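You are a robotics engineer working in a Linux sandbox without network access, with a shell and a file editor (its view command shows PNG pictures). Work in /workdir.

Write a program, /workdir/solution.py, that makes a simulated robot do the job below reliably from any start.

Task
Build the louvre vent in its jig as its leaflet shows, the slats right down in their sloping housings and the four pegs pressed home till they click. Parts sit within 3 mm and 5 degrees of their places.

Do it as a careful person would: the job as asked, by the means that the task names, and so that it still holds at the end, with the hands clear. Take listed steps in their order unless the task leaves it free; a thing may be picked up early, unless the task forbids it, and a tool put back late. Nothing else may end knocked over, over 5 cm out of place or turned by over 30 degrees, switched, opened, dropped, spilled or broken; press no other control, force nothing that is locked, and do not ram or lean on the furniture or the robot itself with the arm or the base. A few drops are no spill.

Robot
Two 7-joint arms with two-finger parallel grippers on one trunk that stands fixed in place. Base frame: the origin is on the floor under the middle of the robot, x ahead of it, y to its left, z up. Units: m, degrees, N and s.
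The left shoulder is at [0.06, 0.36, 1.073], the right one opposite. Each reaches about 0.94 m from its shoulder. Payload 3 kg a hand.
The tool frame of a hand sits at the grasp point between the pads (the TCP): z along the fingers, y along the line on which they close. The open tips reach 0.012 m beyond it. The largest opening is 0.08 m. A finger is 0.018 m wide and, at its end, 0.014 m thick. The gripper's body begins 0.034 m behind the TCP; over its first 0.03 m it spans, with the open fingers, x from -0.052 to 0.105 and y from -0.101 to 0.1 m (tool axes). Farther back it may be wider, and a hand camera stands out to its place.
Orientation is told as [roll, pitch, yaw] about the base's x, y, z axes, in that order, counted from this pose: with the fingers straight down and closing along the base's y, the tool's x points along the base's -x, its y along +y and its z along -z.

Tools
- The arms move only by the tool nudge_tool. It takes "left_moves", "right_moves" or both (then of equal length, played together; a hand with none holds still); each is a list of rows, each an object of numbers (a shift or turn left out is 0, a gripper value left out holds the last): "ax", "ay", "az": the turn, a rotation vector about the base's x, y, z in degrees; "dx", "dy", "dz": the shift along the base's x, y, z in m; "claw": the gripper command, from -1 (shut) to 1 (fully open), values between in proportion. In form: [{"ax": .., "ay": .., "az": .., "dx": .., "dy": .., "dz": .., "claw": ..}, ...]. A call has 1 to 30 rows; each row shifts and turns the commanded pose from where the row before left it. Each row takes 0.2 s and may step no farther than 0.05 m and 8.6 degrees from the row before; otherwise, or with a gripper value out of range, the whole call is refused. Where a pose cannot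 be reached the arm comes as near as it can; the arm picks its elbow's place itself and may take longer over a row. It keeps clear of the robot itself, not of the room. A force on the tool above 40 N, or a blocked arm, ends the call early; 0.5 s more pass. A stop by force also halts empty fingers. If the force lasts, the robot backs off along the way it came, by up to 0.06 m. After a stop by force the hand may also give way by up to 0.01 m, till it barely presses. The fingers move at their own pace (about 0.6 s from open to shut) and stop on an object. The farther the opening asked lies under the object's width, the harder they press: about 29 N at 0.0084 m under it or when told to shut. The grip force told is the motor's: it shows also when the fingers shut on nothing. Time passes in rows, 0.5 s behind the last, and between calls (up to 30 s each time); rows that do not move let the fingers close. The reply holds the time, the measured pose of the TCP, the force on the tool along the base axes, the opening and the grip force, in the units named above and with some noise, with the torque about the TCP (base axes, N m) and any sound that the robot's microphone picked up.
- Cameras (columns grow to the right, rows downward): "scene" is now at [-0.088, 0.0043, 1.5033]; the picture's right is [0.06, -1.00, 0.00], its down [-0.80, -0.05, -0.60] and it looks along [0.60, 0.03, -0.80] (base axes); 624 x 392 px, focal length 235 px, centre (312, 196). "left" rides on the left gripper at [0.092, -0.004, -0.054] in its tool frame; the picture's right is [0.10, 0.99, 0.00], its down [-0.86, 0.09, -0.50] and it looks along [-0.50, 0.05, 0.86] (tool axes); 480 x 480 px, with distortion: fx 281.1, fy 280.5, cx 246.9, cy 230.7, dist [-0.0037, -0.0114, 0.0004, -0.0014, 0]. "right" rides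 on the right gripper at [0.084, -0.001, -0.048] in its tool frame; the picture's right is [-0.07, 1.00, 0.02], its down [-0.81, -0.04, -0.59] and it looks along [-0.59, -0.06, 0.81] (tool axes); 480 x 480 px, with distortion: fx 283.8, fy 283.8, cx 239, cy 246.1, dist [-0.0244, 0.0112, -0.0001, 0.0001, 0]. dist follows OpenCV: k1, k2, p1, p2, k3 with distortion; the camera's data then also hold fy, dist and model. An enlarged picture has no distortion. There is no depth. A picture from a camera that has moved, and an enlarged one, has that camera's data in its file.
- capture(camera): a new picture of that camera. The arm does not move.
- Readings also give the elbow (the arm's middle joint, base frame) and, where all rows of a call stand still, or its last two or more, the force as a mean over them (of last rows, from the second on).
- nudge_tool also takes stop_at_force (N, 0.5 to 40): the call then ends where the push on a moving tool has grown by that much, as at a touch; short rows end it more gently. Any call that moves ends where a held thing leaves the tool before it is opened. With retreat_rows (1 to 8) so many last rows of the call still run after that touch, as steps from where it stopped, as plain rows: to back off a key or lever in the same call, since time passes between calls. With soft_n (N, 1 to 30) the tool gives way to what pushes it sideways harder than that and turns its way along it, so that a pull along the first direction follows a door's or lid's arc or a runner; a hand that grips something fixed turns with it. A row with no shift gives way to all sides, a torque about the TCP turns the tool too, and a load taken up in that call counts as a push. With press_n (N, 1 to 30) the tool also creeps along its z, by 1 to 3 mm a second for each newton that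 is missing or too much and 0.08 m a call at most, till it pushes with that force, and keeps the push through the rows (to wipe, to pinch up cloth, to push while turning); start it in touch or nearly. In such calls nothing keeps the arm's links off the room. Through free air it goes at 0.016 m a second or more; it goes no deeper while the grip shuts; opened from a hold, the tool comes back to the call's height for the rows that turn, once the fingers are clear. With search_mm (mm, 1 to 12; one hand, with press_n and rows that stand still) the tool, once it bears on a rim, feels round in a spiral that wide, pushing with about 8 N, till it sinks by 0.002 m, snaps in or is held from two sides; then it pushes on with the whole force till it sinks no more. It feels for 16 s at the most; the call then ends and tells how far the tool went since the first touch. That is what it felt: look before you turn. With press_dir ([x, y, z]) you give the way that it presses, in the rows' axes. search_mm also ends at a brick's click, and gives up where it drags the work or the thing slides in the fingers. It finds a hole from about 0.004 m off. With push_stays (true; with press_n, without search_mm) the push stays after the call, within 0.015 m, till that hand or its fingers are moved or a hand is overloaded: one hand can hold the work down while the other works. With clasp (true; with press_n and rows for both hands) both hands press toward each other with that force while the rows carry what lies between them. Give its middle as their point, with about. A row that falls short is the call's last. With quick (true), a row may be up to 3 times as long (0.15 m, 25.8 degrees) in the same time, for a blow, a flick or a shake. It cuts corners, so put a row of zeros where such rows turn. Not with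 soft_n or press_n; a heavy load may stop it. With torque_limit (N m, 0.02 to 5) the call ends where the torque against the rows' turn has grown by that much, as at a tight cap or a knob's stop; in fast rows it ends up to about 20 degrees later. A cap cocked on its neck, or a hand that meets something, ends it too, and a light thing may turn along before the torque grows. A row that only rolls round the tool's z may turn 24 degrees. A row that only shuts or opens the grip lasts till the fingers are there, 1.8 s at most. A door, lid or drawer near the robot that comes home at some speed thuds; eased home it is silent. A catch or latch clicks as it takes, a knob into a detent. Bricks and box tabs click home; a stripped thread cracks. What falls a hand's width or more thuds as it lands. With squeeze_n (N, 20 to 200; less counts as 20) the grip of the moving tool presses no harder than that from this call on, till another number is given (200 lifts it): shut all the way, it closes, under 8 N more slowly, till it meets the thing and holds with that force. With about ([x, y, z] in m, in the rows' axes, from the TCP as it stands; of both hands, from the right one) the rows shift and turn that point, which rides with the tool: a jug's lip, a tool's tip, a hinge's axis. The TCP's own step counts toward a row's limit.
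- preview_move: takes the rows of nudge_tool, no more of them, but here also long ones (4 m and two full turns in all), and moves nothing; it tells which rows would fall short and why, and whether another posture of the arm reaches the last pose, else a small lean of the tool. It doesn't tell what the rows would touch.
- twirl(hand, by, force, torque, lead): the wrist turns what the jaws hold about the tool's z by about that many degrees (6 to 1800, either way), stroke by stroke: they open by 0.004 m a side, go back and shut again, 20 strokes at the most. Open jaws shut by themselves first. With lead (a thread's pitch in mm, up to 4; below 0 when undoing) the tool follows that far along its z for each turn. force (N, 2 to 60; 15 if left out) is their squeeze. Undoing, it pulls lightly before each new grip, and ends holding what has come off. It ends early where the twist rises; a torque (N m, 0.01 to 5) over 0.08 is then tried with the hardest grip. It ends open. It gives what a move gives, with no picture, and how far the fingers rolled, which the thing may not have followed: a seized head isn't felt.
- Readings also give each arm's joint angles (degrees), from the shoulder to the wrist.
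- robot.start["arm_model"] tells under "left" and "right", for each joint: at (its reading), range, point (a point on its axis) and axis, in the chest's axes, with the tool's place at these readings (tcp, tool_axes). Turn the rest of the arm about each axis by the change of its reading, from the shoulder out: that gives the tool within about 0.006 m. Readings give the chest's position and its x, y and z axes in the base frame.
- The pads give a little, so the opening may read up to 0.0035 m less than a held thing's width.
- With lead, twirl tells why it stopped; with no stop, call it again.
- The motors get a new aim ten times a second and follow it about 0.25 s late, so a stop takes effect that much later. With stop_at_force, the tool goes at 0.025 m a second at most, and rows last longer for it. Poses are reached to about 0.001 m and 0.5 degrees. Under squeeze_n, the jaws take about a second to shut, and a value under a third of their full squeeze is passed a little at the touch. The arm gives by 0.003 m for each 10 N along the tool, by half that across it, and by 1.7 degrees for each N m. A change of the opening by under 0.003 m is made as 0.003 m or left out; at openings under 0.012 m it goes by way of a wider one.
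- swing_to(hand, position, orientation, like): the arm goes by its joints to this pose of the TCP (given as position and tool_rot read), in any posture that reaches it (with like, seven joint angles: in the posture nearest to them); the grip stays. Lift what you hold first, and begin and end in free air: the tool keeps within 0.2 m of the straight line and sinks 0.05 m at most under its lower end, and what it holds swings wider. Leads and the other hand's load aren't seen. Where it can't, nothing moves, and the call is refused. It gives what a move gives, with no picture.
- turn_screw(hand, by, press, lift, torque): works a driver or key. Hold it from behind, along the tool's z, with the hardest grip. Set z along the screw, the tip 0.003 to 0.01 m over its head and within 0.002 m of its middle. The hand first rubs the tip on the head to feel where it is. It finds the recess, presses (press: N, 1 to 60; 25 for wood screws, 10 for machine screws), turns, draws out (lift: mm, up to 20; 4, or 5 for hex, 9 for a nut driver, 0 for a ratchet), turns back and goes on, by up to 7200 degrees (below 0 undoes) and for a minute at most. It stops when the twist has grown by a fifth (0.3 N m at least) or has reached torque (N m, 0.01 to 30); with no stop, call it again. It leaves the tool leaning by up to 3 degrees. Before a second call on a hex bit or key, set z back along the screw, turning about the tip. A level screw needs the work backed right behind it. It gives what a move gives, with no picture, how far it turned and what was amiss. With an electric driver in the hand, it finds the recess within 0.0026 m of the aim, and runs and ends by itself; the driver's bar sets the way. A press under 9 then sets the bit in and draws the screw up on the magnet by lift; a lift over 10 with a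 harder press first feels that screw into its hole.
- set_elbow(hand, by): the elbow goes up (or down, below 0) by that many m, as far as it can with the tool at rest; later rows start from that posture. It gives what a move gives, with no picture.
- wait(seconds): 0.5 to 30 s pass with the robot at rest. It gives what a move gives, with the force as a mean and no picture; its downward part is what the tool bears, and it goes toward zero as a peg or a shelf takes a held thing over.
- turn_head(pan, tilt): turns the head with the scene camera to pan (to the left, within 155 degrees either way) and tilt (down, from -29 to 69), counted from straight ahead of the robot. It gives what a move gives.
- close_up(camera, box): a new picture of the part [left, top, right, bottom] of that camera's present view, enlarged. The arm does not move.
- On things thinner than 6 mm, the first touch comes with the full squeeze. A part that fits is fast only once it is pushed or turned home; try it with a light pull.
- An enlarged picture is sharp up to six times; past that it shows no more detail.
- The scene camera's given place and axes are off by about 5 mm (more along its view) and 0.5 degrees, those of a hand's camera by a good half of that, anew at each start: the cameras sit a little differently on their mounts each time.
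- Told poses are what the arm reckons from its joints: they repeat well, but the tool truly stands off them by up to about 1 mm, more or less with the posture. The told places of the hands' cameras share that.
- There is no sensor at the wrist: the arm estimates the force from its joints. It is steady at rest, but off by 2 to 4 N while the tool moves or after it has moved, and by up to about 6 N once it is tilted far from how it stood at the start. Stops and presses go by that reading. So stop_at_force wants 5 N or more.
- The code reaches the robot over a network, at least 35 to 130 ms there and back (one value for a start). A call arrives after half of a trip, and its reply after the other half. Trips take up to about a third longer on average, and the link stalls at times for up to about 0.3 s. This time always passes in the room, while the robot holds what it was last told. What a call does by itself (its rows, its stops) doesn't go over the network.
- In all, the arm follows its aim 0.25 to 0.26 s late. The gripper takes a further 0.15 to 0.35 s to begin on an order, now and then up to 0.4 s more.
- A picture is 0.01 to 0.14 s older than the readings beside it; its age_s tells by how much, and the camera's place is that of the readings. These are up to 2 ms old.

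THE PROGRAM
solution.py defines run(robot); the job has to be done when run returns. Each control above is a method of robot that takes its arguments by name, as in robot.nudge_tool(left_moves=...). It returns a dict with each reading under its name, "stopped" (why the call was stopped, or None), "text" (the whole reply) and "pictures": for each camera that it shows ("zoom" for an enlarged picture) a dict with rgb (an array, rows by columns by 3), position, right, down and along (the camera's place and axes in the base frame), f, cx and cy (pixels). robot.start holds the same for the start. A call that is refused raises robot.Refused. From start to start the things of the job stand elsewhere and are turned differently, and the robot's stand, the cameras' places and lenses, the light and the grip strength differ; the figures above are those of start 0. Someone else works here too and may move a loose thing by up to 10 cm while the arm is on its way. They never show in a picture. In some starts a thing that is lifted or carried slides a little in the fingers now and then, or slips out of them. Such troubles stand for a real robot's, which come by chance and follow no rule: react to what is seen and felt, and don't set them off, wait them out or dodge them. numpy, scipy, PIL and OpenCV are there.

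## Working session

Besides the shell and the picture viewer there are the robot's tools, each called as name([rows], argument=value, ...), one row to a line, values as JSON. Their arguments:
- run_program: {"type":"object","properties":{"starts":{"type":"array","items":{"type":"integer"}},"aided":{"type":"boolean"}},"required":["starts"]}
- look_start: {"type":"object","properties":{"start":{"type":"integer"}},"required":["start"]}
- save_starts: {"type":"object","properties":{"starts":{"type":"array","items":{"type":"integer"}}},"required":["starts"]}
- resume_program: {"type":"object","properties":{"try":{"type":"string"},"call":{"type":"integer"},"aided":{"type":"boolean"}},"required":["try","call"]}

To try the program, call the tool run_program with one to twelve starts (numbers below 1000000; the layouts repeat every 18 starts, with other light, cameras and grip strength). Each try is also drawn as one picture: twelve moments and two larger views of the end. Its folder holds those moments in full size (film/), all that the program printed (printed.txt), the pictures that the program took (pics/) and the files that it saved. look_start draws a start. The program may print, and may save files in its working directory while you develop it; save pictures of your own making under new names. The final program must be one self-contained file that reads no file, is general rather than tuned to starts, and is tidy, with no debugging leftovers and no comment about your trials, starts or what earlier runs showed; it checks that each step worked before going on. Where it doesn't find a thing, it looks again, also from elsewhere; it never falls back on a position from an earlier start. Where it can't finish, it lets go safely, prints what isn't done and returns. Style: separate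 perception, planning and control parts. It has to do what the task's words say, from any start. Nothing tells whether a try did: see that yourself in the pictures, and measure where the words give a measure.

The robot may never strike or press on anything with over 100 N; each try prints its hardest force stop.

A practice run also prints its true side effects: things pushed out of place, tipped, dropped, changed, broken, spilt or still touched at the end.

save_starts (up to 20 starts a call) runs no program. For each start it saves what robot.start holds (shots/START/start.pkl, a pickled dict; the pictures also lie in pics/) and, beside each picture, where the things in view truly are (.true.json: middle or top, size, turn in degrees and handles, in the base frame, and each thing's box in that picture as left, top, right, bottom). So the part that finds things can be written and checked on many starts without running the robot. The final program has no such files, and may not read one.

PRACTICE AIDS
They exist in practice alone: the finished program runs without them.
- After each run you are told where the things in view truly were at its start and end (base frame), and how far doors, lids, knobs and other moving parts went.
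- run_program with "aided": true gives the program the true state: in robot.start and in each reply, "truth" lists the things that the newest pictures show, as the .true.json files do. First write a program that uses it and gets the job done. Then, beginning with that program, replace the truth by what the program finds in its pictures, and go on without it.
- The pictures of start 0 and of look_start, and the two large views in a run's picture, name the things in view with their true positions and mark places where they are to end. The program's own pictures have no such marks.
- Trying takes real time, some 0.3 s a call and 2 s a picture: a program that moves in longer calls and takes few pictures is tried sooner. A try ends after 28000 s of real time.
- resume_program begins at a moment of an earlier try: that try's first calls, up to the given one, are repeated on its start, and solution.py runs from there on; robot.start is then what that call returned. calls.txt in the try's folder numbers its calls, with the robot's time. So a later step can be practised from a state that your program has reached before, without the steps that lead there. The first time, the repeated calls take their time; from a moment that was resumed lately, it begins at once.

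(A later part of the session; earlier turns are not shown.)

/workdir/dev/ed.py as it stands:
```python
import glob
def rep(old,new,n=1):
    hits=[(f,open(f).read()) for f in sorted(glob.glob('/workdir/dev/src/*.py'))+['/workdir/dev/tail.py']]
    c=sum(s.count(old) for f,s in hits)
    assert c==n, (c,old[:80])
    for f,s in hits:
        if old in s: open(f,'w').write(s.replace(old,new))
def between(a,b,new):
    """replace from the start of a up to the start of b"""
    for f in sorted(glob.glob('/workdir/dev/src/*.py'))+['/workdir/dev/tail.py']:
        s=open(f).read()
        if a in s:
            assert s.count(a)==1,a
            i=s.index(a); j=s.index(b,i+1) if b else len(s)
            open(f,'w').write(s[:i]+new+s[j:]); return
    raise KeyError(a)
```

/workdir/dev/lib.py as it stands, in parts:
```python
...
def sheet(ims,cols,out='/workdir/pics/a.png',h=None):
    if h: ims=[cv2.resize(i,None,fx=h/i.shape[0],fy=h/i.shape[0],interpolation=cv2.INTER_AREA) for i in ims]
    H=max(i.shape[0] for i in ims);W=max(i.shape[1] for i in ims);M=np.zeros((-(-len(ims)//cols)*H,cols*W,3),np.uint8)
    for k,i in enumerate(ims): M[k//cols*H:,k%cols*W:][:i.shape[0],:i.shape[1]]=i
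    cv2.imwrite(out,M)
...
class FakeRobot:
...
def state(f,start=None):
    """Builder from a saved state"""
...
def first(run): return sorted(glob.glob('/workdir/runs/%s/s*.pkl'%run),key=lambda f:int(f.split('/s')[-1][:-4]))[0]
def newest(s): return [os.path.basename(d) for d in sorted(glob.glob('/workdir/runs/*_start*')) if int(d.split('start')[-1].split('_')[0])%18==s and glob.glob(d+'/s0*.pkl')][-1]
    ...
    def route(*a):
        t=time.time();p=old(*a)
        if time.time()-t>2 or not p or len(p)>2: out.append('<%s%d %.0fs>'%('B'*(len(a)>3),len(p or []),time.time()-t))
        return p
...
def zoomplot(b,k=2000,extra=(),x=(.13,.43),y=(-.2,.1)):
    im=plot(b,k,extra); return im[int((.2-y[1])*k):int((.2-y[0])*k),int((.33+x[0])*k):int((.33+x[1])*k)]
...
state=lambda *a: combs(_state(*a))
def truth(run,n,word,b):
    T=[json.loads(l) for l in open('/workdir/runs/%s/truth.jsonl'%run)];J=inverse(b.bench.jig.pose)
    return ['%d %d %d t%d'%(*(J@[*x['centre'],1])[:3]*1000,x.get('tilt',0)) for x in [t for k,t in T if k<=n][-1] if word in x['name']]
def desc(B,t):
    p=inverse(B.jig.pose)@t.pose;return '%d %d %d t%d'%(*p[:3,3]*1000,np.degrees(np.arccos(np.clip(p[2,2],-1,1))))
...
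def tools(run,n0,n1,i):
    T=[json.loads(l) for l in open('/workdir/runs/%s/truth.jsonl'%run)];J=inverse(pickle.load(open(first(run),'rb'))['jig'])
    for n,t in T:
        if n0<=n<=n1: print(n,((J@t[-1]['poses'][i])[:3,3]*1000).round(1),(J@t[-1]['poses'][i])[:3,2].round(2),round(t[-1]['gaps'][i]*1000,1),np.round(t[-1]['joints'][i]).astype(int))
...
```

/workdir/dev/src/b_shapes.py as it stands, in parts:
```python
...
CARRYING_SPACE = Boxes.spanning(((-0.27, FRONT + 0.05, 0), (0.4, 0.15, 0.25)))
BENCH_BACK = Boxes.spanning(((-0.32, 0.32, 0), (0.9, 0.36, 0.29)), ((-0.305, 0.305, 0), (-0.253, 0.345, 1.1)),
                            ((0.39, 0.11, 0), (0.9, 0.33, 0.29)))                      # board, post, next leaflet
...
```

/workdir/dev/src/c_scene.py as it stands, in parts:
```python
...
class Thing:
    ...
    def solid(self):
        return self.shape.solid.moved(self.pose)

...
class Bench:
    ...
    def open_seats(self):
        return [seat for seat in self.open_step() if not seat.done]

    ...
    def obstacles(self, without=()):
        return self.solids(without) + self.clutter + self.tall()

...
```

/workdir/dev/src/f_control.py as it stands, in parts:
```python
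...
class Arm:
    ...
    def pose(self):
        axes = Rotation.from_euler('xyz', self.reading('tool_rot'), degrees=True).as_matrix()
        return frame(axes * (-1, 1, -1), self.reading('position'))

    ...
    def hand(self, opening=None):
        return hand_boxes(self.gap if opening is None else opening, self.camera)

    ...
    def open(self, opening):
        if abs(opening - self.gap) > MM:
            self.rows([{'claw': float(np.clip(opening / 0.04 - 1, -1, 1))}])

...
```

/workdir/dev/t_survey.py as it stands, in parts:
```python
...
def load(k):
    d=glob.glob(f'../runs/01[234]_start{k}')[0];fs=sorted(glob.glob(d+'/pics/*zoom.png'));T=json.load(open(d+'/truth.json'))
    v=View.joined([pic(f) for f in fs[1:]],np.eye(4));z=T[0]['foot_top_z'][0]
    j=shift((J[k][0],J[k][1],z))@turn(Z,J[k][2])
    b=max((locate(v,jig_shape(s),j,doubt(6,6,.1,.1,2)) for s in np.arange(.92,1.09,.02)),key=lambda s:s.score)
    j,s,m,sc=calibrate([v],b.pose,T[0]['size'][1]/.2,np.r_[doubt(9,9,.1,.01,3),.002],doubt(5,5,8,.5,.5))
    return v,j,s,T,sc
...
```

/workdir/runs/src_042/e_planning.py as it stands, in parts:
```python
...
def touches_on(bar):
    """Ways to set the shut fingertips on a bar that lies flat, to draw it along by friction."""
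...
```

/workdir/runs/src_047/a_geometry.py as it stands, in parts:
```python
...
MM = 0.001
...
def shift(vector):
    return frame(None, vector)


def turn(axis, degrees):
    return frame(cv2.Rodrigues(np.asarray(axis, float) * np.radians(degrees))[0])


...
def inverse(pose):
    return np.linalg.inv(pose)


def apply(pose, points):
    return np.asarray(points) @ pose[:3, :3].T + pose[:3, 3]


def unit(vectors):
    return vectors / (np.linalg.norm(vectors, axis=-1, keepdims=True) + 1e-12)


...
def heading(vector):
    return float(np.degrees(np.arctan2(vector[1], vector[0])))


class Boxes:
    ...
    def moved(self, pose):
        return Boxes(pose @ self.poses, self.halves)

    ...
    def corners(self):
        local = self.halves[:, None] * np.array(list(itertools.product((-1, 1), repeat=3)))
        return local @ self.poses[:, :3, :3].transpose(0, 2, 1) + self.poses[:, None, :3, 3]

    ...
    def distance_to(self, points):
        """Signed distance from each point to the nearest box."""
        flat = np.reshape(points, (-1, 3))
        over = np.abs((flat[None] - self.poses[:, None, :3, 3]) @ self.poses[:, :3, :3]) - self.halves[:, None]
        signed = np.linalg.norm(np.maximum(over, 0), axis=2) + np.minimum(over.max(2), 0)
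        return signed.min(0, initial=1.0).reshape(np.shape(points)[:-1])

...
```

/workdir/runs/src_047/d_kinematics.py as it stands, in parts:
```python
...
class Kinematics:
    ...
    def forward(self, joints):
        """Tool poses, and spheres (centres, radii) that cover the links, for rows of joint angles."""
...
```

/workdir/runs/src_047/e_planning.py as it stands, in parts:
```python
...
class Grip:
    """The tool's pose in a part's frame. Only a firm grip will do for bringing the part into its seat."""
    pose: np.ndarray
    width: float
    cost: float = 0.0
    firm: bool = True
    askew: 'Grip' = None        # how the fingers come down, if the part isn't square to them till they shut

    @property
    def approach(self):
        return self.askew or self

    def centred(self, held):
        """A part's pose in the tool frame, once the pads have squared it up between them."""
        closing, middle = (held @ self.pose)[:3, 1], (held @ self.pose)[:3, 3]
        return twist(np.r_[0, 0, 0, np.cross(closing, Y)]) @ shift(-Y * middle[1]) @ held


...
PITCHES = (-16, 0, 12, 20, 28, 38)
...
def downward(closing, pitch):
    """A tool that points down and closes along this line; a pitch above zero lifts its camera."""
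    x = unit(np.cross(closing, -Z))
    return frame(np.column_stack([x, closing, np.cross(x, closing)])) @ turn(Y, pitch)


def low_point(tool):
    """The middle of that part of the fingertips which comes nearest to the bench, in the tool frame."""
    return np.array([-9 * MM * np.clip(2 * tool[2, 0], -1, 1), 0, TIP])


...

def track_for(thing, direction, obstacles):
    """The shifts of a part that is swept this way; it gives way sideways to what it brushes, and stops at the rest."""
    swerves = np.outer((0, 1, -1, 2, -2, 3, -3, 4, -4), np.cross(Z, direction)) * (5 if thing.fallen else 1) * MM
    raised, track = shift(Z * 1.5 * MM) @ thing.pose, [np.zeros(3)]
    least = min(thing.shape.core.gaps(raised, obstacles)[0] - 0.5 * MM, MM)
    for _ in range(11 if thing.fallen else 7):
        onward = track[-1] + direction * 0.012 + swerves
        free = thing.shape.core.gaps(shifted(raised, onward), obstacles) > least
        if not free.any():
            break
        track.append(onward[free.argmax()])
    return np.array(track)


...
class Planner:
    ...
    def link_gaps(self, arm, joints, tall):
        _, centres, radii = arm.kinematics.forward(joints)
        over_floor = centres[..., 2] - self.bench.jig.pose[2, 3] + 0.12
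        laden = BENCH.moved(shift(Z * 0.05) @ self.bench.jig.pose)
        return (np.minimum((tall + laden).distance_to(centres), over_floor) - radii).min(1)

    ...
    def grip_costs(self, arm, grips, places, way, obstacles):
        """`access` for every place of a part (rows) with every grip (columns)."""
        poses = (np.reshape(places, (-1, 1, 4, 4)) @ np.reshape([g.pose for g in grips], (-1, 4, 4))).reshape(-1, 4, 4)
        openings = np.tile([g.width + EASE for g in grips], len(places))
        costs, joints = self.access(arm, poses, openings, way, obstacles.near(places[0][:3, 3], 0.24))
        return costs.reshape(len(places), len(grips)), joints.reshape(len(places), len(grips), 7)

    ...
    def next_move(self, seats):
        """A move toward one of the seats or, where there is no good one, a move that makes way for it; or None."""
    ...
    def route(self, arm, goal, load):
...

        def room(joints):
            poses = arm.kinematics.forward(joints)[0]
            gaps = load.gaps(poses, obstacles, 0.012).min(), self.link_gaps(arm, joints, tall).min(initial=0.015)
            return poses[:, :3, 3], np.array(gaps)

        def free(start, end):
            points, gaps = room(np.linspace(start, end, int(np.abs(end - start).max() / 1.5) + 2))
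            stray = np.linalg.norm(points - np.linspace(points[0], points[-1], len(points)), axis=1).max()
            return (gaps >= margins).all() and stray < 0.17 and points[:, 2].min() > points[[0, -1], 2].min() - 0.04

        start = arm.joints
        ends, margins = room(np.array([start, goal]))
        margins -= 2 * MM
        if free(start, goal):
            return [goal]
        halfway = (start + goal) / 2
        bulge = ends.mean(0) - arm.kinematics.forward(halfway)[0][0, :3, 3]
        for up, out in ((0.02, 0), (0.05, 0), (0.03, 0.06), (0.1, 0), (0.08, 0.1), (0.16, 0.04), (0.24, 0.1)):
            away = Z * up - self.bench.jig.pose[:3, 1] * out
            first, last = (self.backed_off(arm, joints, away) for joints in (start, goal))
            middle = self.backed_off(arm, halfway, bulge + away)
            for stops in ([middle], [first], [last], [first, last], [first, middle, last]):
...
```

```bash
cd /workdir; dev/T 051_start115 peg 0 900 | cut -c1-900; grep -E "PLAN|SETBACK|heard|HARD" runs/051_start115/log.txt | head -22 | cut -c1-130; dev/R <<'E'
r='051_start115'
for n in (456,636,704,824):
    b=state(S(r,n)); print(n,[desc(b.bench,t) for t in b.bench.loose], truth(r,n,'peg',b))
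b=state(first(r)); print([desc(b.bench,t) for t in b.bench.loose if t.shape.name=='peg'])
b=state(S(r,704))
import glob
print(sorted(os.path.basename(f) for f in glob.glob('/workdir/runs/%s/v[67]*.jpg'%r)))
E
```

```text
#1 peg 143 -131 6 y90 t85 & peg 214 -172 6 y-89 t85 & peg 266 -78 6 y-52 t85 & peg 83 -138 6 y-105 t85; #465 peg 215 -172 76 y-89 t85; #466 peg -139 -170 76 y-27 t84; #469 peg -139 -169 66 y-30 t84; #470 peg -139 -169 14 y-28 t84; #471 peg -140 -169 6 y-26 t85; #483 peg -140 -169 76 y-26 t85; #484 peg -40 -43 136 y-70 t51; #485 peg 70 91 104 y-78 t1; #488 peg 72 92 92 y-78 t1; #489 peg 71 92 82 y-78 t1; #492 peg 71 93 80 y-79 t1; #493 peg 71 92 66 y-78 t1; #496 peg 71 93 65 y-78 t1; #506 peg 71 91 57 y-78 t1; #507 peg 71 91 53 y-78 t2; #508 peg 72 90 42 y-78 t2; #509 peg 71 90 42 y-78 t0; #524 peg 143 -136 6 y73 t86; #525 peg 143 -136 76 y73 t86; #526 peg -19 -170 76 y150 t86; #529 peg -19 -171 66 y151 t86; #530 peg -19 -171 14 y148 t85; #531 peg -18 -170 6 y151 t86; #532 peg -17 -170 6 y97 t84; #545 peg -17 -170 6 y101 t85; #546 peg -18 -169 76 y101 t85; #547 peg -50 -40 139 y-170 t52; 
#49 PLAN 1s left left stile [-0.15, -0.0] -> left stile cost 0.88 grip [0.0, -0.0, 12.0] w22 s0 tilts [0, 0] rise 0
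#76 PLAN 0s left right stile [-0.26, 0.05] -> right stile cost 0.82 grip [0.0, 12.0, 14.0] w22 s0 tilts [12, 12] rise 0
#105 PLAN 1s left slat [0.22, -0.04] -> slat 4 cost 1.09 grip [12.0, -0.0, 18.0] w8 s0 tilts [12, 41] rise 8
#158 PLAN 1s left slat [0.22, 0.05] -> slat 3 cost 3.46 grip [-22.0, -0.0, 18.0] w8 s0 tilts [12, 41] rise 24
#200 PLAN 1s left slat [0.21, 0.03] -> slat 2 cost 0.94 grip [23.0, 0.0, 16.0] w8 s0 tilts [0, 40] rise 8
#241 PLAN 1s left slat [0.22, 0.1] -> [-0.12, -0.15] cost 6.26 grip [74.0, -0.0, 19.0] w8 s0 tilts [24, 24] rise 0
#259 PLAN 0s left slat [-0.12, -0.15] -> slat 1 cost 1.24 grip [-34.0, 0.0, 18.0] w8 s0 tilts [12, 41] rise 3
#301 PLAN 1s left rail [-0.23, -0.18] -> back rail cost 4.89 grip [-11.0, -0.0, 22.0] w22 s0 tilts [0, 6] rise 17
#337 PLAN 1s left rail [0.07, -0.18] -> front rail cost 1.23 grip [-0.0, 0.0, 22.0] w22 s0 tilts [0, 0] rise 16
#344 SETBACK the fingers met something on their way to the rail
#375 PLAN 1s left rail [0.0, -0.2] -> front rail cost 1.2 grip [-0.0, 0.0, 22.0] w22 s0 tilts [0, 0] rise 16
#384 SETBACK the rail did not come up freely
#414 PLAN 2s left rail [0.0, -0.2] -> front rail cost 1.2 grip [0.0, 0.0, 22.0] w22 s0 tilts [0, 0] rise 16
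#456 PLAN 11s right peg [0.22, -0.17] -> [-0.14, -0.17] cost 5.56 grip [-7.0, 0.0, 18.0] w14 s0 tilts [15, 15] rise 0
#473 PLAN 8s left peg [-0.14, -0.17] -> back right peg cost 3.44 grip [-7.0, -0.0, 23.0] w14 s0 tilts [15, 70] rise 25
   #508 ['heard: snap']
#512 PLAN 7s right peg [0.14, -0.13] -> [-0.02, -0.17] cost 5.64 grip [-5.0, 0.0, 17.0] w14 s14 tilts [2, 1] rise 0
#537 PLAN 6s right peg [-0.02, -0.17] -> back left peg cost 2.35 grip [-8.0, -0.0, 21.0] w14 s0 tilts [42, 42] rise 18
   #570 ['heard: snap']
#574 PLAN 6s right peg [0.08, -0.14] -> [-0.08, -0.17] cost 3.85 grip [-9.0, -2.0, 1.0] w51 s0 tilts [16, 16] rise 0
#595 PLAN 19s right peg [-0.08, -0.17] -> front right peg cost 1.6 grip [-8.0, -0.0, 20.0] w14 s0 tilts [30, 54] rise 18
   #627 ['heard: snap']
456 ['84 -139 6 t84', '143 -131 6 t84', '215 -172 5 t84', '266 -78 6 t83'] ['83 -138 6 t85', '143 -131 6 t85', '214 -172 6 t85', '266 -78 6 t85']
636 ['266 -79 5 t83'] ['70 -91 42 t0', '-70 91 42 t0', '71 90 42 t0', '266 -78 6 t85']
704 ['244 -79 24 t82'] ['70 -91 42 t0', '-70 91 42 t0', '71 90 42 t0', '266 -78 6 t85']
824 ['231 -80 35 t82'] ['70 -91 42 t0', '-70 91 42 t0', '71 90 42 t0', '266 -78 6 t85']
['84 -139 5 t84', '143 -131 6 t84', '215 -172 6 t84', '266 -79 6 t84']
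['v607.jpg', 'v611.jpg', 'v615.jpg', 'v622.jpg', 'v631.jpg', 'v636.jpg', 'v644.jpg', 'v647.jpg', 'v650.jpg', 'v653.jpg', 'v656.jpg', 'v659.jpg', 'v662.jpg', 'v665.jpg', 'v669.jpg', 'v672.jpg', 'v679.jpg', 'v682.jpg', 'v685.jpg', 'v688.jpg', 'v691.jpg', 'v694.jpg', 'v697.jpg', 'v700.jpg', 'v704.jpg', 'v709.jpg', 'v712.jpg', 'v720.jpg', 'v723.jpg', 'v726.jpg', 'v729.jpg', 'v732.jpg', 'v735.jpg', 'v738.jpg', 'v741.jpg', 'v745.jpg', 'v750.jpg', 'v753.jpg', 'v761.jpg', 'v764.jpg', 'v767.jpg', 'v770.jpg', 'v773.jpg', 'v776.jpg', 'v779.jpg', 'v782.jpg', 'v786.jpg', 'v791.jpg', 'v799.jpg']
```

```bash
cd /workdir; dev/R <<'E'
r='051_start115'
b=state(S(r,595));B=b.bench;P=b.planner
p=B.loose[0] if (inverse(B.jig.pose)@B.loose[0].pose)[0,3]>.2 else B.loose[1]
print(p.pose[:3,3],[np.linalg.norm((p.pose[:3,3]-a.kinematics.shoulder)[:2]) for a in b.arms], B.jig.pose[:3,3], heading(B.jig.pose[:3,0]))
sheet([zoomplot(b,1600),V(r,636),V(r,704)],3)
E
```

```text
[0.867 0.017 0.721] [np.float64(0.8768156025928941), np.float64(0.8905705396184619)] [0.603 0.105 0.715] -1.886080601649672
```

View /workdir/pics/a.png

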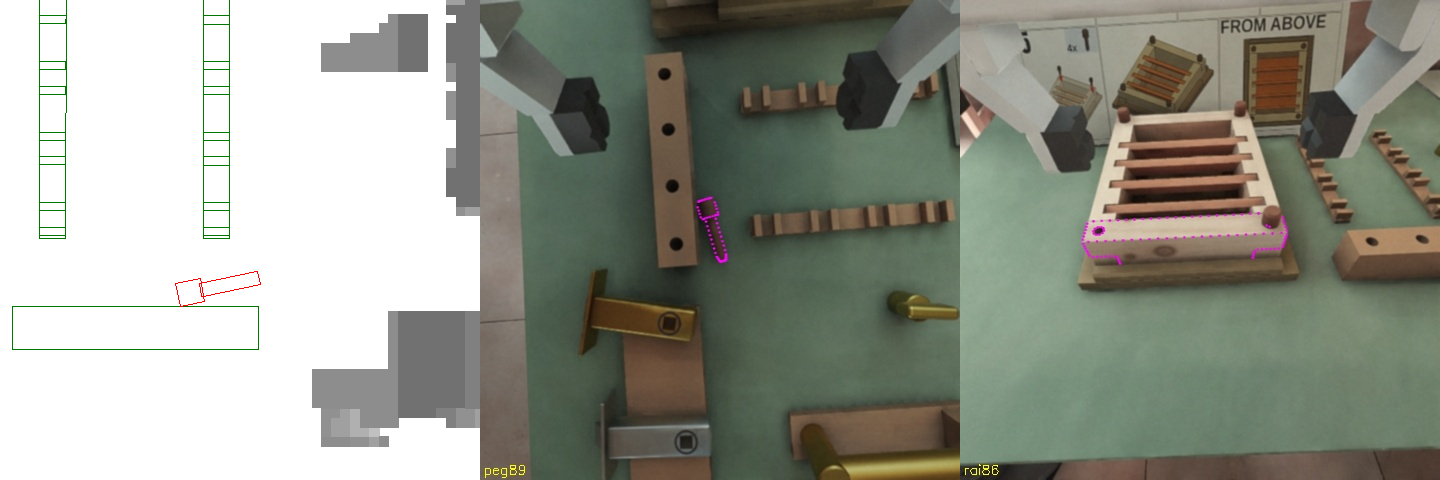

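```bash
cd /workdir; for r in $(ls -d runs/0*_start* ); do n=$(grep -c RAKE $r/log.txt 2>/dev/null); s=$(grep -c "PLAN.* w0 " $r/log.txt 2>/dev/null); if [ "${n:-0}" != 0 ] || [ "${s:-0}" != 0 ]; then echo -n "$(basename $r) r$n s$s $(tail -n 3 $r/printed.txt | grep -o 'built\|Not done\|left [0-9]*' | tail -1); "; fi; done; dev/R <<'E'
for L in range(18):
    b=state(first(newest(L)));B=b.bench
    print(L,'jig',B.jig.pose[:2,3].round(3),round(heading(B.jig.pose[:3,0])),[('%d %d h%d r%d'%(*(inverse(B.jig.pose)@t.pose)[:2,3]*1000,heading((inverse(B.jig.pose)@t.pose)[:3,2]),1000*min(np.linalg.norm((t.pose[:3,3]-a.kinematics.shoulder)[:2]) for a in b.arms)) if t.pose[2,2]<.9 else 'up') for t in B.loose if t.shape.name=='peg'])
E
```

```text
022_start4 r0 s1 built; 022_start6 r0 s1 left ; 025_start1 r0 s3 built; 025_start2 r0 s3 built; 025_start5 r0 s9 left ; 029_start11 r0 s1 built; 029_start5 r0 s4 left ; 029_start7 r0 s1 left ; 043_start7 r4 s0 left 0; 044_start12 r1 s0 built; 044_start14 r1 s0 built; 044_start5 r2 s0 built; 044_start6 r4 s0 built; 051_start109 r4 s0 left ; 051_start112 r1 s0 built; 051_start115 r0 s4 left ; 051_start119 r1 s0 built; 0 jig [0.565 0.091] 4 ['265 -206 h2 r825', '-12 -165 h129 r577', '168 -173 h144 r741', '243 -140 h-145 r824']
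1 jig [0.569 0.16 ] 9 ['297 -73 h-64 r845', '131 -76 h166 r699', '112 -144 h148 r720', '259 -138 h-158 r841']
2 jig [0.564 0.214] 8 ['146 -215 h44 r758', '251 -165 h-29 r823', '168 -135 h-14 r735', '332 -59 h-16 r856']
3 jig [0.594 0.311] 12 ['256 -179 h4 r839', '154 -150 h162 r734', '120 -50 h-122 r667', '285 -61 h-103 r828']
4 jig [0.566 0.119] -1 ['134 -196 h-169 r693', '53 -185 h-152 r626', '253 -136 h-24 r827']
5 jig [0.561 0.125] 8 ['319 -27 h74 r850', '254 -168 h-21 r851', '173 -177 h-92 r770', '273 -132 h176 r855']
6 jig [0.581 0.102] -4 ['165 -70 h-13 r760', '250 -192 h-144 r798', '284 -139 h34 r851', '215 -151 h-97 r783']
7 jig [0.603 0.105] -2 ['84 -139 h10 r701', '143 -131 h-153 r756', '215 -172 h26 r804', '266 -79 h-167 r876']
8 jig [ 0.658 -0.103] -48 ['302 -199 h115 r660', '172 -216 h51 r553', '360 -45 h-167 r807', '299 -134 h177 r701']
9 jig [0.556 0.261] 2 ['271 -175 h40 r818', '124 -146 h-29 r670', '168 -202 h159 r733', '247 -76 h173 r764']
10 jig [ 0.597 -0.094] -36 ['67 -170 h-110 r498', '259 -65 h2 r710', '144 -190 h138 r541', '262 -191 h-14 r636']
11 jig [0.595 0.1  ] -2 ['275 -196 h79 r842', '145 -164 h-44 r734', '200 -173 h-60 r780', '267 -59 h-153 r864']
12 jig [0.614 0.271] 3 ['111 -180 h-97 r724', '256 -199 h-152 r865', '239 -135 h160 r828']
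13 jig [0.618 0.163] -7 ['199 -142 h-159 r821', '102 -142 h155 r731', '45 -153 h176 r683', '250 -168 h-159 r851']
14 jig [0.593 0.113] -3 ['37 -154 h172 r644', '269 -137 h-42 r857', '207 -145 h-73 r797']
15 jig [0.554 0.103] 6 ['193 -173 h24 r768', '109 -135 h-12 r702', '27 -132 h-10 r630', '276 -189 h-94 r843']
16 jig [0.562 0.22 ] 9 ['131 -59 h89 r665', '199 -135 h-161 r759', 'up', '172 -201 h10 r768']
17 jig [0.595 0.137] -10 ['213 -61 h153 r801', '264 -195 h127 r804', '168 -129 h-174 r759']
```

```bash
cd /workdir; grep -E "PLAN|SETBACK|HARD|POST|swing off|thud" runs/051_start109/log.txt | awk '/peg/||f{f=1;print}' | sed -e 's/\.0\b//g; s/, / /g; s/stopped (left hand): //; s/; the commanded.*//' | cut -c1-170; dev/R <<'E'
r='051_start109'
for f in sorted(glob.glob('/workdir/runs/%s/s*.pkl'%r),key=lambda f:int(f.split('/s')[-1][:-4])):
    n=int(f.split('/s')[-1][:-4])
    if n>440:
        b=state(f); print(n,[desc(b.bench,t) for t in b.bench.loose], [t for t in truth(r,n,'peg',b) if 't0' not in t])
E
```

```text
#550 PLAN 11s left peg [0.11 -0.14] -> [-0.04 -0.17] cost 4.64 grip [-8 1 -18] w8 s14 tilts [2 2] rise 0
#576 PLAN 6s left peg [-0.05 -0.16] -> back right peg cost 2.15 grip [-8 -0 21] w14 s0 tilts [42 42] rise 19
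#615 PLAN 6s left peg [0.13 -0.08] -> [0.16 -0.17] cost 5.56 grip [-5 0 19] w14 s0 tilts [0 1] rise 0
#632 PLAN 7s left peg [0.16 -0.17] -> back left peg cost 2.36 grip [-7 -0 20] w14 s0 tilts [15 70] rise 19
   #668 HARD stopped in row 2 (left hand): the force on the tool passed its limit at 58 N (the readings are from after the stop)
#668 SETBACK the hand did not come away from the back left peg
#691 PLAN 6s left peg [0.3 -0.07] -> [-0.14 -0.17] cost 7.23 grip [-11 -0 -12] w8 s0 tilts [38 38] rise 0
#706 SETBACK the left arm was stopped on its way: the held thing left the tool
#744 PLAN 10s left peg [-0.16 -0.22] -> [0.29 -0.13] cost 9.21 grip [-8 -0 25] w14 s0 tilts [42 35] rise 0 RAKE [259.49 -135.94] [-67.34 -25.48]
   #757 POST swing_to -3 from 197
   #757 HARD the arm was blocked
#757 SETBACK the left arm was stopped on its way: the arm was blocked
   #758 HARD the arm was blocked (forearm on something outside)
   #758 swing off [10 3 38 135 29 18 18] [-70 4 100 100 141 21 50]
#758 SETBACK the left arm was stopped on its way: the arm was blocked (forearm on something outside)
   #760 POST swing_to -8 from 69
   #760 HARD the arm was blocked
   #760 swing off [19 24 12 132 24 60 21] [9 4 13 127 64 68 36]
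#760 SETBACK the left arm was stopped on its way: the arm was blocked
   #761 HARD the arm was blocked (forearm on something outside)
   #761 swing off [16 7 12 126 47 69 27] [9 5 14 127 62 68 35]
#761 SETBACK the left arm was stopped on its way: the arm was blocked (forearm on something outside)
#776 PLAN 10s left peg [-0.1 -0.17] -> [0.25 -0.13] cost 0.41 grip [-8 0 25] w14 s0 tilts [42 35] rise 0 RAKE [259.42 -135.4] [-18.41 -37.75]
#810 PLAN 12s left peg [-0.1 -0.17] -> [0.28 -0.13] cost -1.53 grip [-8 0 25] w14 s0 tilts [42 35] rise 0 RAKE [262.96 -145.91] [-70.42 -15]
#842 PLAN 8s left peg [-0.1 -0.17] -> [0.26 -0.13] cost -0.21 grip [-8 0 25] w14 s0 tilts [42 35] rise 0 RAKE [237.37 -128.04] [-69.16 -20.02]
#877 PLAN 7s left peg [-0.1 -0.17] -> front right peg cost 1.55 grip [-8 0 21] w14 s0 tilts [42 43] rise 19
#917 SETBACK there is no way to bring a part to the front left peg
#953 PLAN 0s left peg [-0.32 -0.04] -> front left peg cost 1.51 grip [-8 -0 20] w14 s0 tilts [30 54] rise 19
#959 SETBACK the peg is not where it was seen
#1000 SETBACK there is no way to bring a part to the front left peg
#1035 PLAN 4s left peg [0.12 0.13] -> [-0.24 0.05] cost 10.47 grip [-8 -3 26] w14 s41 tilts [41 49] rise 0
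#1041 SETBACK the peg is not where it was seen
#1081 PLAN 4s left peg [0.1 0.15] -> [-0.18 -0.07] cost 6.55 grip [-8 -5 0] w51 s0 tilts [8 8] rise 0
#1088 SETBACK the peg is not where it was seen
   #1090 swing off [28 -2 7 113 10 81 -37] [21 -2 13 113 10 81 -37]
#1134 SETBACK there is no way to bring a part to the front left peg
475 ['-208 -7 20 t0', '-155 -188 20 t0', '296 -73 6 t84', '131 -76 6 t83', '113 -144 5 t83', '260 -136 6 t84'] ['112 -144 6 t84', '131 -76 6 t85', '258 -136 6 t84', '294 -74 6 t84']
510 ['-208 -7 20 t0', '296 -73 6 t84', '131 -76 6 t83', '113 -144 5 t83', '260 -136 6 t84'] ['112 -144 6 t84', '131 -76 6 t85', '258 -136 6 t84', '294 -74 6 t84']
550 ['295 -73 6 t84', '131 -77 6 t83', '113 -144 6 t83', '259 -135 6 t84'] ['112 -144 6 t84', '131 -76 6 t85', '258 -136 6 t84', '294 -74 6 t84']
576 ['295 -73 6 t84', '131 -76 6 t83', '259 -135 6 t84', '-45 -156 5 t84'] ['-45 -157 6 t85', '131 -76 6 t85', '258 -136 6 t84', '294 -74 6 t84']
615 ['295 -73 6 t84', '131 -76 6 t83', '259 -135 6 t84'] ['131 -76 6 t85', '258 -136 6 t84', '294 -74 6 t84']
632 ['295 -73 6 t84', '259 -135 6 t84', '160 -170 6 t84'] ['161 -171 6 t84', '258 -136 6 t84', '294 -74 6 t84']
691 ['295 -74 6 t84', '259 -135 6 t84'] ['258 -136 6 t84', '294 -74 6 t84']
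744 ['259 -135 6 t84', '-164 -215 6 t84'] ['258 -136 6 t84', '-164 -215 6 t84']
776 ['259 -135 6 t84', '-102 -170 6 t84'] ['258 -136 6 t84', '-102 -170 6 t84']
810 ['-102 -170 6 t84', '262 -145 5 t83'] ['262 -146 6 t85', '-104 -170 6 t84']
842 ['-103 -170 6 t84', '237 -128 6 t84'] ['236 -128 6 t85', '-102 -170 6 t84']
877 ['-102 -170 6 t84', '235 -126 6 t84'] ['234 -127 6 t85', '-102 -170 6 t85']
914 ['235 -126 6 t84'] ['234 -127 6 t85']
917 ['235 -126 6 t84'] ['234 -127 6 t85']
953 ['-320 -36 6 t84'] ['234 -127 6 t85']
995 ['-138 142 80 t172'] ['234 -127 6 t85']
1000 ['-138 142 80 t172'] ['234 -127 6 t85']
1035 ['115 128 33 t76'] ['234 -127 6 t85']
1077 ['-137 142 83 t172'] ['234 -127 6 t85']
1081 ['101 154 68 t85'] ['234 -127 6 t85']
1125 ['-137 142 82 t172'] ['234 -127 6 t85']
1134 ['235 -127 5 t83'] ['234 -127 6 t85']
```

```bash
cd /workdir; cat runs/051_start109/printed.txt | grep -v Setback | cut -c1-300; grep -n "BENCH_BACK\|^BENCH\|TRUNK\|CARRYING_SPACE\|^FRONT" -A1 dev/src/b_shapes.py | cut -c1-200; cat dev/src/d_kinematics.py; dev/R <<'E'
tools('051_start109',753,763,0)
E
```

```text
Stopped: the front left peg could not be fitted.
Not done: front left peg.
8:FRONT = -0.237                                 # the bench's front edge; the bench is given in the jig's frame
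9:BENCH = Boxes.spanning(((-0.32, FRONT, -0.7), (0.9, 0.34, 0)))
10:CARRYING_SPACE = Boxes.spanning(((-0.27, FRONT + 0.05, 0), (0.4, 0.15, 0.25)))
11:BENCH_BACK = Boxes.spanning(((-0.32, 0.32, 0), (0.9, 0.36, 0.29)), ((-0.305, 0.305, 0), (-0.253, 0.345, 1.1)),
12-                            ((0.39, 0.11, 0), (0.9, 0.33, 0.29)))                      # board, post, next leaflet
13:TRUNK = Boxes.spanning(((-0.3, -0.5, 0.6), (0.18, 0.5, 0.745)), ((-0.3, -0.12, 0.7), (-0.02, 0.12, 1.62)))
14-

# ======================================================================================================
# Planning
# ======================================================================================================

class Kinematics:
    """One arm, whose joints turn about z, y, z, y, z, y, z when it is stretched upward."""

    def __init__(self, model, chest):
        carried, points, axes = chest, [], []
        for point, axis, reading in zip(np.array(model['point']), model['axis'], model['at']):
            points.append(apply(carried, point))
            axes.append(carried[:3, :3] @ axis)
            carried = carried @ shift(point) @ turn(unit(np.array(axis)), -reading) @ shift(-point)
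        tool = carried @ frame(np.transpose(model['tool_axes']), model['tcp'])
        self.signs = np.sign(np.sum(axes, axis=1))
        self.limits = np.array(model['range'])
        self.shoulder = points[1]
        self.upper, self.fore, self.hand = points[3] - points[1], points[5] - points[3], tool[:3, 3] - points[5]
        self.tool_axes = Rotation.from_matrix(tool[:3, :3]).as_matrix()

    def forward(self, joints):
        """Tool poses, and spheres (centres, radii) that cover the links, for rows of joint angles."""
        a = np.radians(np.reshape(joints, (-1, 7)) * self.signs).T
        upper = about_z(a[0]) @ about_y(a[1]) @ about_z(a[2])
        bent = upper @ about_y(a[3])
        fore = bent @ about_z(a[4])
        head = fore @ about_y(a[5])
        elbow = self.shoulder + upper @ self.upper
        wrist = elbow + bent @ self.fore
        poses = np.tile(np.eye(4), (len(elbow), 1, 1))
        poses[:, :3, :3] = head @ about_z(a[6]) @ self.tool_axes
        poses[:, :3, 3] = wrist + head @ self.hand
        spheres = [(self.shoulder + upper @ (0, 0, 0.22), 0.065), (wrist + fore @ (0, 0, -0.30), 0.065),
                   (wrist + fore @ (0, 0, -0.22), 0.065), (wrist, 0.06),
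                   (wrist + head @ (self.hand[0], 0, -0.03), 0.055), (wrist + head @ (self.hand[0], 0, 0.05), 0.055)]
        spheres += [(elbow + upper @ (0, side * 0.055, 0), 0.064) for side in (-1, 1)]
        spheres += [((centre + spheres[1][0]) / 2, 0.064) for centre, _ in spheres[-2:]]
        spheres += [(wrist + fore @ (0, -np.sign(self.shoulder[1]) * inward, back), radius)
                    for inward, back, radius in ((0.075, 0, 0.055), (0.07, -0.08, 0.05), (0.05, -0.16, 0.05))]
        return poses, np.stack([s[0] for s in spheres], 1), np.array([s[1] for s in spheres])

    def solutions(self, poses, step):
        """All postures for the poses, with the last joint tried every `step` degrees: (pose index, joints)."""
        last = np.radians(np.arange(self.limits[6, 0] + 8, self.limits[6, 1] - 8, step) * self.signs[6])
        head = (poses[:, :3, :3] @ self.tool_axes.T)[:, None] @ about_z(-last)
        span = poses[:, None, :3, 3] - head @ self.hand - self.shoulder
        lengths = np.linalg.norm([self.upper, self.fore], axis=1)
        cosine = (dot(span, span) - lengths @ lengths) / (2 * lengths.prod())
        bend = (np.arctan2(self.upper[0], self.upper[2]) - np.arctan2(self.fore[0], self.fore[2])
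                + np.arccos(np.clip(cosine, -1, 1)))
        in_fore = about_y(-bend) @ self.upper + self.fore
        in_head = (head * span[..., None]).sum(-2)
        square = in_fore[..., 0] ** 2 - in_head[..., 1] ** 2
        index, tried = np.nonzero((np.abs(cosine) < 1) & (square > 0))
        head, bend, in_fore, in_head, square = (v[index, tried] for v in (head, bend, in_fore, in_head, square))
        found = []
        for across in (np.sqrt(square), -np.sqrt(square)):
            pitch = np.arctan2(across, in_fore[:, 2]) - np.arctan2(in_head[:, 0], in_head[:, 2])
            roll = np.arctan2(0, in_fore[:, 0]) - np.arctan2(in_head[:, 1], across)
            m = head @ about_y(-pitch) @ about_z(-roll) @ about_y(-bend)
            for s in (1, -1):
                found.append(np.stack([np.arctan2(s * m[:, 1, 2], s * m[:, 0, 2]),
                                       s * np.arccos(np.clip(m[:, 2, 2], -1, 1)),
                                       np.arctan2(s * m[:, 2, 1], -s * m[:, 2, 0]), bend, roll, pitch, last[tried]], 1))
        middle = self.limits.mean(1)
        joints = (np.degrees(np.concatenate(found)) * self.signs - middle + 180) % 360 - 180 + middle
        inside = self.slack(joints).min(1) > 6
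        return np.tile(index, 4)[inside], joints[inside]

    def slack(self, joints):
        return np.minimum(joints - self.limits[:, 0], self.limits[:, 1] - joints)

    def strain(self, joints):
        """How awkward postures are: near a joint's limit, twisted, stretched, or with the wrist folded."""
        return ((np.maximum(0, 1 - self.slack(joints) / 25) ** 2).sum(1) * 3
                + (joints[:, 2] / 70) ** 2 + (joints[:, 4] / 110) ** 2 + (joints[:, 0] / 150) ** 2
                + (np.maximum(0, 62 - joints[:, 3]) / 15) ** 2 + (np.maximum(0, joints[:, 5] - 100) / 20) ** 2)

753 [-175.9 -193.6   39.3] [ 0.32 -0.59 -0.74] 28.6 [-84 -46 139 125 152  28  53]
754 [-176.4 -193.6   16.5] [ 0.32 -0.59 -0.74] 28.6 [-84 -50 140 124 154  30  53]
755 [-176.4 -193.6   16.4] [ 0.32 -0.59 -0.74] 13.4 [-84 -50 140 124 154  30  53]
756 [-176.4 -193.3   86.3] [ 0.32 -0.59 -0.75] 13.4 [-82 -38 137 128 147  24  54]
757 [  94.9 -115.5  683.7] [ 0.65 -0.73  0.2 ] 13.4 [-76   4 104  97 144  20  50]
758 [  85.3 -132.   651.2] [ 0.63 -0.77  0.14] 13.4 [-70   4 100 100 141  21  50]
759 [ -64.3 -120.9  528.5] [ 0.   -0.93 -0.36] 13.4 [  9 -16  14 127  82  56  51]
760 [ -98.1 -117.7  320.5] [-0.42 -0.73 -0.54] 13.4 [  9   4  13 127  64  68  36]
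761 [-105.7 -118.   315.7] [-0.44 -0.7  -0.56] 13.4 [  9   5  14 127  62  68  35]
762 [-151.8 -116.4  274.6] [-0.56 -0.42 -0.71] 13.4 [ 13   7  16 126  44  69  26]
763 [-100.5 -194.6   86.4] [ 0.    0.67 -0.74] 13.3 [ 47  53   3  78 -23  87 -22]
```

```bash
cd /workdir; dev/R <<'E'
r='051_start109'
b=state(S(r,744));B=b.bench;P=b.planner;R=b.rig.readings
m=P.next_move(B.open_seats());a=m.arm;print(m.cost,m.over_part.round(),m.over_landing.round())
T={n:t[-1] for n,t in (json.loads(l) for l in open('/workdir/runs/%s/truth.jsonl'%r))}
R['left_joint angles']=T[756]['joints'][0];R['left_finger_gap']=.0134
B.loose.remove(m.thing);load=a.hand()+m.thing.shape.solid.moved(inverse(m.grip.pose))
st=P.route(a,m.over_landing,load,True) or P.route(a,m.over_landing,load);print(np.round(st))
post=BENCH_BACK[1:2].moved(B.jig.pose)
def g(j):
    _,c,rad=a.kinematics.forward(j);d=post.distance_to(c)-rad;return (d.min(1)*1000).round(),d.argmin(1)
print(g(np.linspace(a.joints,st[0],12)))
for n in (757,758,760,761):
    j=np.array(T[n]['joints'][0]);print(n,j,g(j))
print((np.array(T[757]['joints'][0])-a.joints)/(st[0]-a.joints))
print(apply(B.jig.pose,post.corners()[0]*0+BENCH_BACK[1:2].corners()[0])[[0,7]])
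E
grep -h "swing off" runs/04[4-9]*/log.txt runs/05*/log.txt | sed -e 's/\.0\b//g; s/, / /g' | head -20
```

```text
3.3039397783097546 [ 85.  33. -31. 126. 151.  20.  42.] [ 16.  66.   3.  57.  36.  36. -94.]
[[-81.   5. 107.  97. 146.  22.  49.]
 [-46. -16.  81.  97.  98.  29. -23.]
 [  6.  47.  62.  81.  63.  35. -53.]
 [ 16.  66.   3.  57.  36.  36. -94.]]
(array([198., 188., 178., 168., 147., 123.,  99.,  76.,  52.,  30.,  11.,  -2.]), array([0, 0, 0, 0, 7, 7, 7, 7, 7, 7, 7, 7]))
757 [-76.2   4.5 104.5  97.1 144.   20.3  49.9] (array([-3.]), array([7]))
758 [-69.9   4.5  99.5  99.9 141.2  20.7  50.2] (array([-4.]), array([7]))
760 [  8.9   4.5  13.3 127.   64.2  67.8  36.2] (array([-8.]), array([7]))
761 [  9.4   4.6  13.6 126.8  61.6  68.1  34.7] (array([-7.]), array([7]))
[4.183 0.992 1.082 0.99  4.466 2.245 0.808]
[[0.222 0.415 0.716]
 [0.267 0.463 1.816]]
   #6 swing off [12 20 -0 145 1 -6 -181] [12 20 -2 145 -7 -6 -174]
   #421 swing off [23 -1 -17 122 8 59 45] [16 -1 -10 122 8 59 45]
   #7 swing off [31 -1 27 95 0 84 -144] [25 -2 33 95 0 84 -144]
   #261 swing off [21 4 42 69 24 84 -96] [13 5 52 69 22 84 -96]
   #567 swing off [37 -2 31 141 15 63 83] [50 -2 18 141 14 63 84]
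   #6 swing off [20 -4 -1 144 4 15 -186] [26 -5 -8 144 2 15 -185]
   #21 swing off [56 5 -30 150 -46 18 94] [49 5 -23 150 -48 18 95]
   #50 swing off [29 1 10 160 -24 27 -38] [23 1 17 160 -24 27 -37]
   #681 swing off [20 36 7 123 -9 -9 -182] [19 37 5 122 -22 -9 -169]
   #739 swing off [19 36 7 123 -10 -9 -182] [18 37 6 122 -18 -8 -174]
   #258 swing off [27 -4 31 82 -25 72 -48] [34 -4 25 82 -25 72 -47]
   #376 swing off [33 -5 22 116 16 50 35] [41 -5 15 116 14 50 36]
   #447 swing off [24 3 29 104 8 65 -52] [17 4 36 104 8 64 -52]
   #6 swing off [33 5 -5 132 -11 18 -161] [26 6 2 132 -12 18 -160]
   #285 swing off [17 2 -1 94 3 50 -25] [8 2 8 94 3 50 -25]
   #623 swing off [12 4 -0 108 3 68 -51] [5 4 7 108 2 68 -50]
   #659 swing off [11 4 0 108 3 68 -51] [2 4 10 108 2 68 -50]
   #763 swing off [11 4 0 108 3 68 -51] [2 4 10 108 2 68 -51]
   #557 swing off [20 36 7 123 -9 -9 -182] [19 37 5 122 -20 -8 -172]
   #615 swing off [19 37 7 123 -10 -9 -182] [18 37 6 122 -19 -8 -174]
```

```bash
cd /workdir/dev; python3 - <<'E'
from ed import *
between('''        def room(joints):
            poses = arm.kinematics.forward(joints)[0]''','''        if free(start, goal):''','''        def room(joints):
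            poses = arm.kinematics.forward(joints)[0]
            outside = CARRYING_SPACE.moved(jig).distance_to(poses[:, :3, 3]) * over_bench
            gaps = load.gaps(poses, obstacles, 0.012), self.link_gaps(arm, joints, tall), -outside
            return poses[:, :3, 3], np.transpose(gaps)

        def free(first, last):
            joints = np.linspace(first, last, int(np.abs(last - first).max() / 1.5) + 2)
            points, gaps = room(joints)
            from_ends = np.maximum(0, np.abs(joints[:, None] - (start, goal)).max(2, keepdims=True) - 15)
            margins = (at_ends + from_ends * np.array((0.1, 0.3, 0)) * MM).min(1).clip(None, np.array((10, 24, 0)) * MM)
            stray = np.linalg.norm(points - np.linspace(points[0], points[-1], len(points)), axis=1).max()
            return (gaps >= margins).all() and stray < 0.17 and points[:, 2].min() > points[[0, -1], 2].min() - 0.04

        start = arm.joints
        ends, at_ends = room(np.array([start, goal]))
        at_ends -= np.array((2, 2, 10)) * MM        # only near a cramped start or goal may the way be as cramped
''')
rep('''def track_for(thing, direction, obstacles):''','''def touches_on(peg, hand):
    """Ways to rest the shut fingertips across a lying peg, to draw it along by friction."""
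    axis, tools, costs = peg.pose[:3, 2], [], []
    for place, degrees, pitch in itertools.product((20, 14, -6, -17), (0, 20, 40, 140, 160, 180, 200, 220, 320, 340),
                                                   (*PITCHES, 33, 44)):
        tool = turn(Z, degrees) @ downward(unit(np.cross(Z, axis)), pitch)
        tool = shift(peg.pose[:3, 3] + (axis * place + Z * 12) * peg.shape.unit) @ tool @ shift(-low_point(tool))
        for aside in (-10, -7, -4, 4, 7, 10):
            tools.append(tool @ shift(Y * aside * MM))
            costs.append(1 + (place < 0) + (pitch / 40) ** 2 + (aside / 10) ** 4 + abs(tool[:3, 1] @ axis))
    tools = np.array(tools)
    for _ in range(3):
        tools[:, 2, 3] -= hand.gaps(tools, peg.solid)
    return [Grip(inverse(peg.pose) @ tool, 0.0, cost, False, bears=True) for tool, cost in zip(tools, costs)]


def track_for(thing, direction, obstacles):''')
rep('''    askew: 'Grip' = None        # how the fingers come down, if the part isn't square to them till they shut
''','''    askew: 'Grip' = None        # how the fingers come down, if the part isn't square to them till they shut
    bears: bool = False         # whether shut fingers bear on the part from above
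''')
E
sed -n '/^def peg_shape/,/^def rack/p;/^def hand_boxes/,$p' src/b_shapes.py | head -70; cd ..; dev/R <<'E'
for r,n in (('051_start115',636),('051_start109',917)):
    b=state(S(r,n));B=b.bench;P=b.planner;t=B.loose[0];ob=B.obstacles([t])
    for a in b.arms:
        g=touches_on(t,a.hand(0));c,j=P.grip_costs(a,g,[t.pose],Z,ob);c=c[0]+[x.cost for x in g]
        print(r,a.side,np.isfinite(c).sum(),[(round(c[i],1),(g[i].pose[:3,3]*1000).round(),round(np.degrees(np.arccos(-(t.pose@g[i].pose)[2,2])))) for i in np.argsort(c)[:2]])
E
```

```text
def peg_shape(scale):
    """A peg along z, head up."""
    shape = Shape('peg', scale, [((-7, -7, 11), (7, 7, 25)), ((-4, -4, -25), (4, 4, 11))], 360)
    shape.lathe([(2.4, -25), (4, -20), (4, 11), (7, 11), (7, 23), (5.5, 25)])
    core = Boxes.spanning(((-4.8, -4.8, 11.3), (4.8, 4.8, 23)), ((-2.7, -2.7, -20), (2.7, 2.7, 12)), scale=shape.unit)
    shape.core = core + core.moved(turn(Z, 30)) + core.moved(turn(Z, 60))
    shape.rests = [shift(Z * 5.9 * shape.unit) @ turn(Y, 84.5)]
    shape.odd_rests = shape.tipped(X, [180])
    return shape


def block_shape(scale):
    """The block with four holes that pegs can stand in."""
    shape = Shape('block', scale, [((-75, -13, -19), (75, 13, 19))])
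    shape.prism([(-13, -19), (13, -19), (13, 19), (-13, 19)], Y, 75)
    for x in BLOCK_HOLES:
        shape.hole(X * x + Z * 19, 4.6)
    return shape


def rack_shape(scale):
def hand_boxes(opening, camera):
    """The gripper with its camera, in the tool frame."""
    half = opening / MM / 2
    spans = [((-48, -48, -170), (48, 48, -100)), ((30, -18, -110), (105, 18, -62)), ((-52, -30, -100), (0, 30, -45)),
             ((-32, -60, -100), (32, 60, -60)), ((-22, -101, -100), (22, 101, -41)), ((-20, -92, -41), (20, 92, -34))]
    for side in (1, -1):
        spans += [((-width, side * half, back), (width, side * (half + thickness), front))
                  for width, thickness, back, front in ((9, 14.5, -6, TIP / MM), (9, 19, -12, -6), (10, 23.5, -24, -12),
                                                        (11, 27, -36, -24))]
    return Boxes.spanning(*spans, scale=MM) + Boxes.spanning(((-22, -22, -30), (22, 22, 4)), scale=MM).moved(camera)


051_start115 left 0 [(np.float64(inf), array([-21., -10.,  24.]), 16), (np.float64(inf), array([-21.,  -7.,  24.]), 16)]
051_start115 right 0 [(np.float64(inf), array([-21., -10.,  24.]), 16), (np.float64(inf), array([-21.,  -7.,  24.]), 16)]
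051_start109 left 3 [(np.float64(6.2), array([-22.,  10.,  21.]), 16), (np.float64(6.5), array([-21.,  10.,  22.]), 12)]
051_start109 right 1 [(np.float64(8.9), array([-22.,  10.,  21.]), 44), (np.float64(inf), array([-19.,   7., -14.]), 33)]
```

```bash
cd /workdir/dev; sed -n '/^class Boxes/,$p' src/a_geometry.py | grep -A3 "def gaps\|def distance_to\|def hide" | grep -v "^--"; python3 - <<'E'
from ed import *
between('''def touches_on(peg, hand):''','''def track_for(thing, direction, obstacles):''','''def touches_on(peg, hand):
    """Ways to rest the shut fingertips on the crest of a lying peg, to draw it along by friction."""
    axis, u, tools, costs = peg.pose[:3, 2], peg.shape.unit, [], []
    across = unit(np.cross(Z, axis))
    places, sides = (v.ravel() for v in np.meshgrid(np.arange(-19, 24, 2), np.radians(np.arange(-60, 61, 10))))
    outward = np.outer(np.cos(sides), np.cross(axis, across)) + np.outer(np.sin(sides), across)
    skin = peg.pose[:3, 3] + (np.outer(places, axis) + outward * np.where(places > 10, 7, 4)[:, None]) * u
    for degrees, pitch, roll in itertools.product(range(0, 360, 15), (*PITCHES, 33, 44), (-14, -7, 0, 7, 14)):
        tool = turn(Z, degrees) @ downward(across, pitch) @ turn(X, roll)
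        for place, aside in itertools.product((19, -15), (-13, -10, -6, 6, 10, 13)):
            tools.append(shift(peg.pose[:3, 3] + (axis * place + Z * 16) * u) @ tool @ shift(Y * aside * MM - low_point(tool)))
            costs.append(1 + (place < 0) + (pitch / 40) ** 2 + abs(roll) / 10 + (aside / 12) ** 4)
    tools, tips = np.array(tools), hand[hand.poses[:, 2, 3] > 0]
    for _ in range(4):
        gaps = tips.distance_to((skin - tools[:, None, :3, 3]) @ tools[:, :3, :3])
        tools[:, 2, 3] -= gaps.min(1)
    slants = np.degrees(np.abs(sides[gaps.argmin(1)]))
    return [Grip(inverse(peg.pose) @ tool, 0.0, cost + (slant / 14) ** 2, False, bears=True)
            for tool, cost, slant, gap in zip(tools, costs, slants, gaps.min(1)) if slant < 25 and abs(gap) < 0.5 * MM]


''')
E
cd ..; dev/R <<'E'
for r,n in (('051_start115',636),('051_start109',917)):
    b=state(S(r,n));B=b.bench;P=b.planner;t=B.loose[0];ob=B.obstacles([t])
    for a in b.arms:
        t0=time.time();g=touches_on(t,a.hand(0));t1=time.time();c,j=P.grip_costs(a,g,[t.pose],Z,ob);c=c[0]+[x.cost for x in g]
        print(r,a.side,len(g),'%.1f %.1f'%(t1-t0,time.time()-t1),np.isfinite(c).sum(),[(float(round(c[i],1)),round(float(g[i].cost),1),(g[i].pose[:3,3]*1000).round(),round(np.degrees(np.arccos(-(t.pose@g[i].pose)[2,2])))) for i in np.argsort(c)[:2]])
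E
```

```text
    def distance_to(self, points):
        """Signed distance from each point to the nearest box."""
        flat = np.reshape(points, (-1, 3))
        over = np.abs((flat[None] - self.poses[:, None, :3, 3]) @ self.poses[:, :3, :3]) - self.halves[:, None]
    def hide(self, points, eye):
        """Which of the points lie behind a box, seen from the eye."""
        start = (points[None] - self.poses[:, None, :3, 3]) @ self.poses[:, :3, :3]
        ray = (eye - points)[None] @ self.poses[:, :3, :3] + 1e-12
    def gaps(self, poses, others, far=0.03):
        """For each pose of these boxes, the gap to the nearest of the others (by separating axes)."""
        placed = np.reshape(poses, (-1, 1, 4, 4)) @ self.poses
        result = np.full(len(placed), far)
051_start115 left 10810 5.0 2.3 18 [(6.9, 5.0, array([-20., -14.,  15.]), 36), (7.5, 5.2, array([-20., -15.,  16.]), 40)]
051_start115 right 10810 5.4 2.9 0 [(inf, 4.4, array([-17., -16.,  24.]), 21), (inf, 3.6, array([-18., -13.,  24.]), 21)]
051_start109 left 10878 7.0 2.7 165 [(4.4, 2.2, array([-18.,  -0.,  33.]), 7), (4.6, 2.9, array([-16.,  -0.,  34.]), 14)]
051_start109 right 10878 4.4 1.7 87 [(5.2, 4.3, array([-20.,  14.,  20.]), 34), (5.5, 4.1, array([-20.,  14.,  19.]), 29)]
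```

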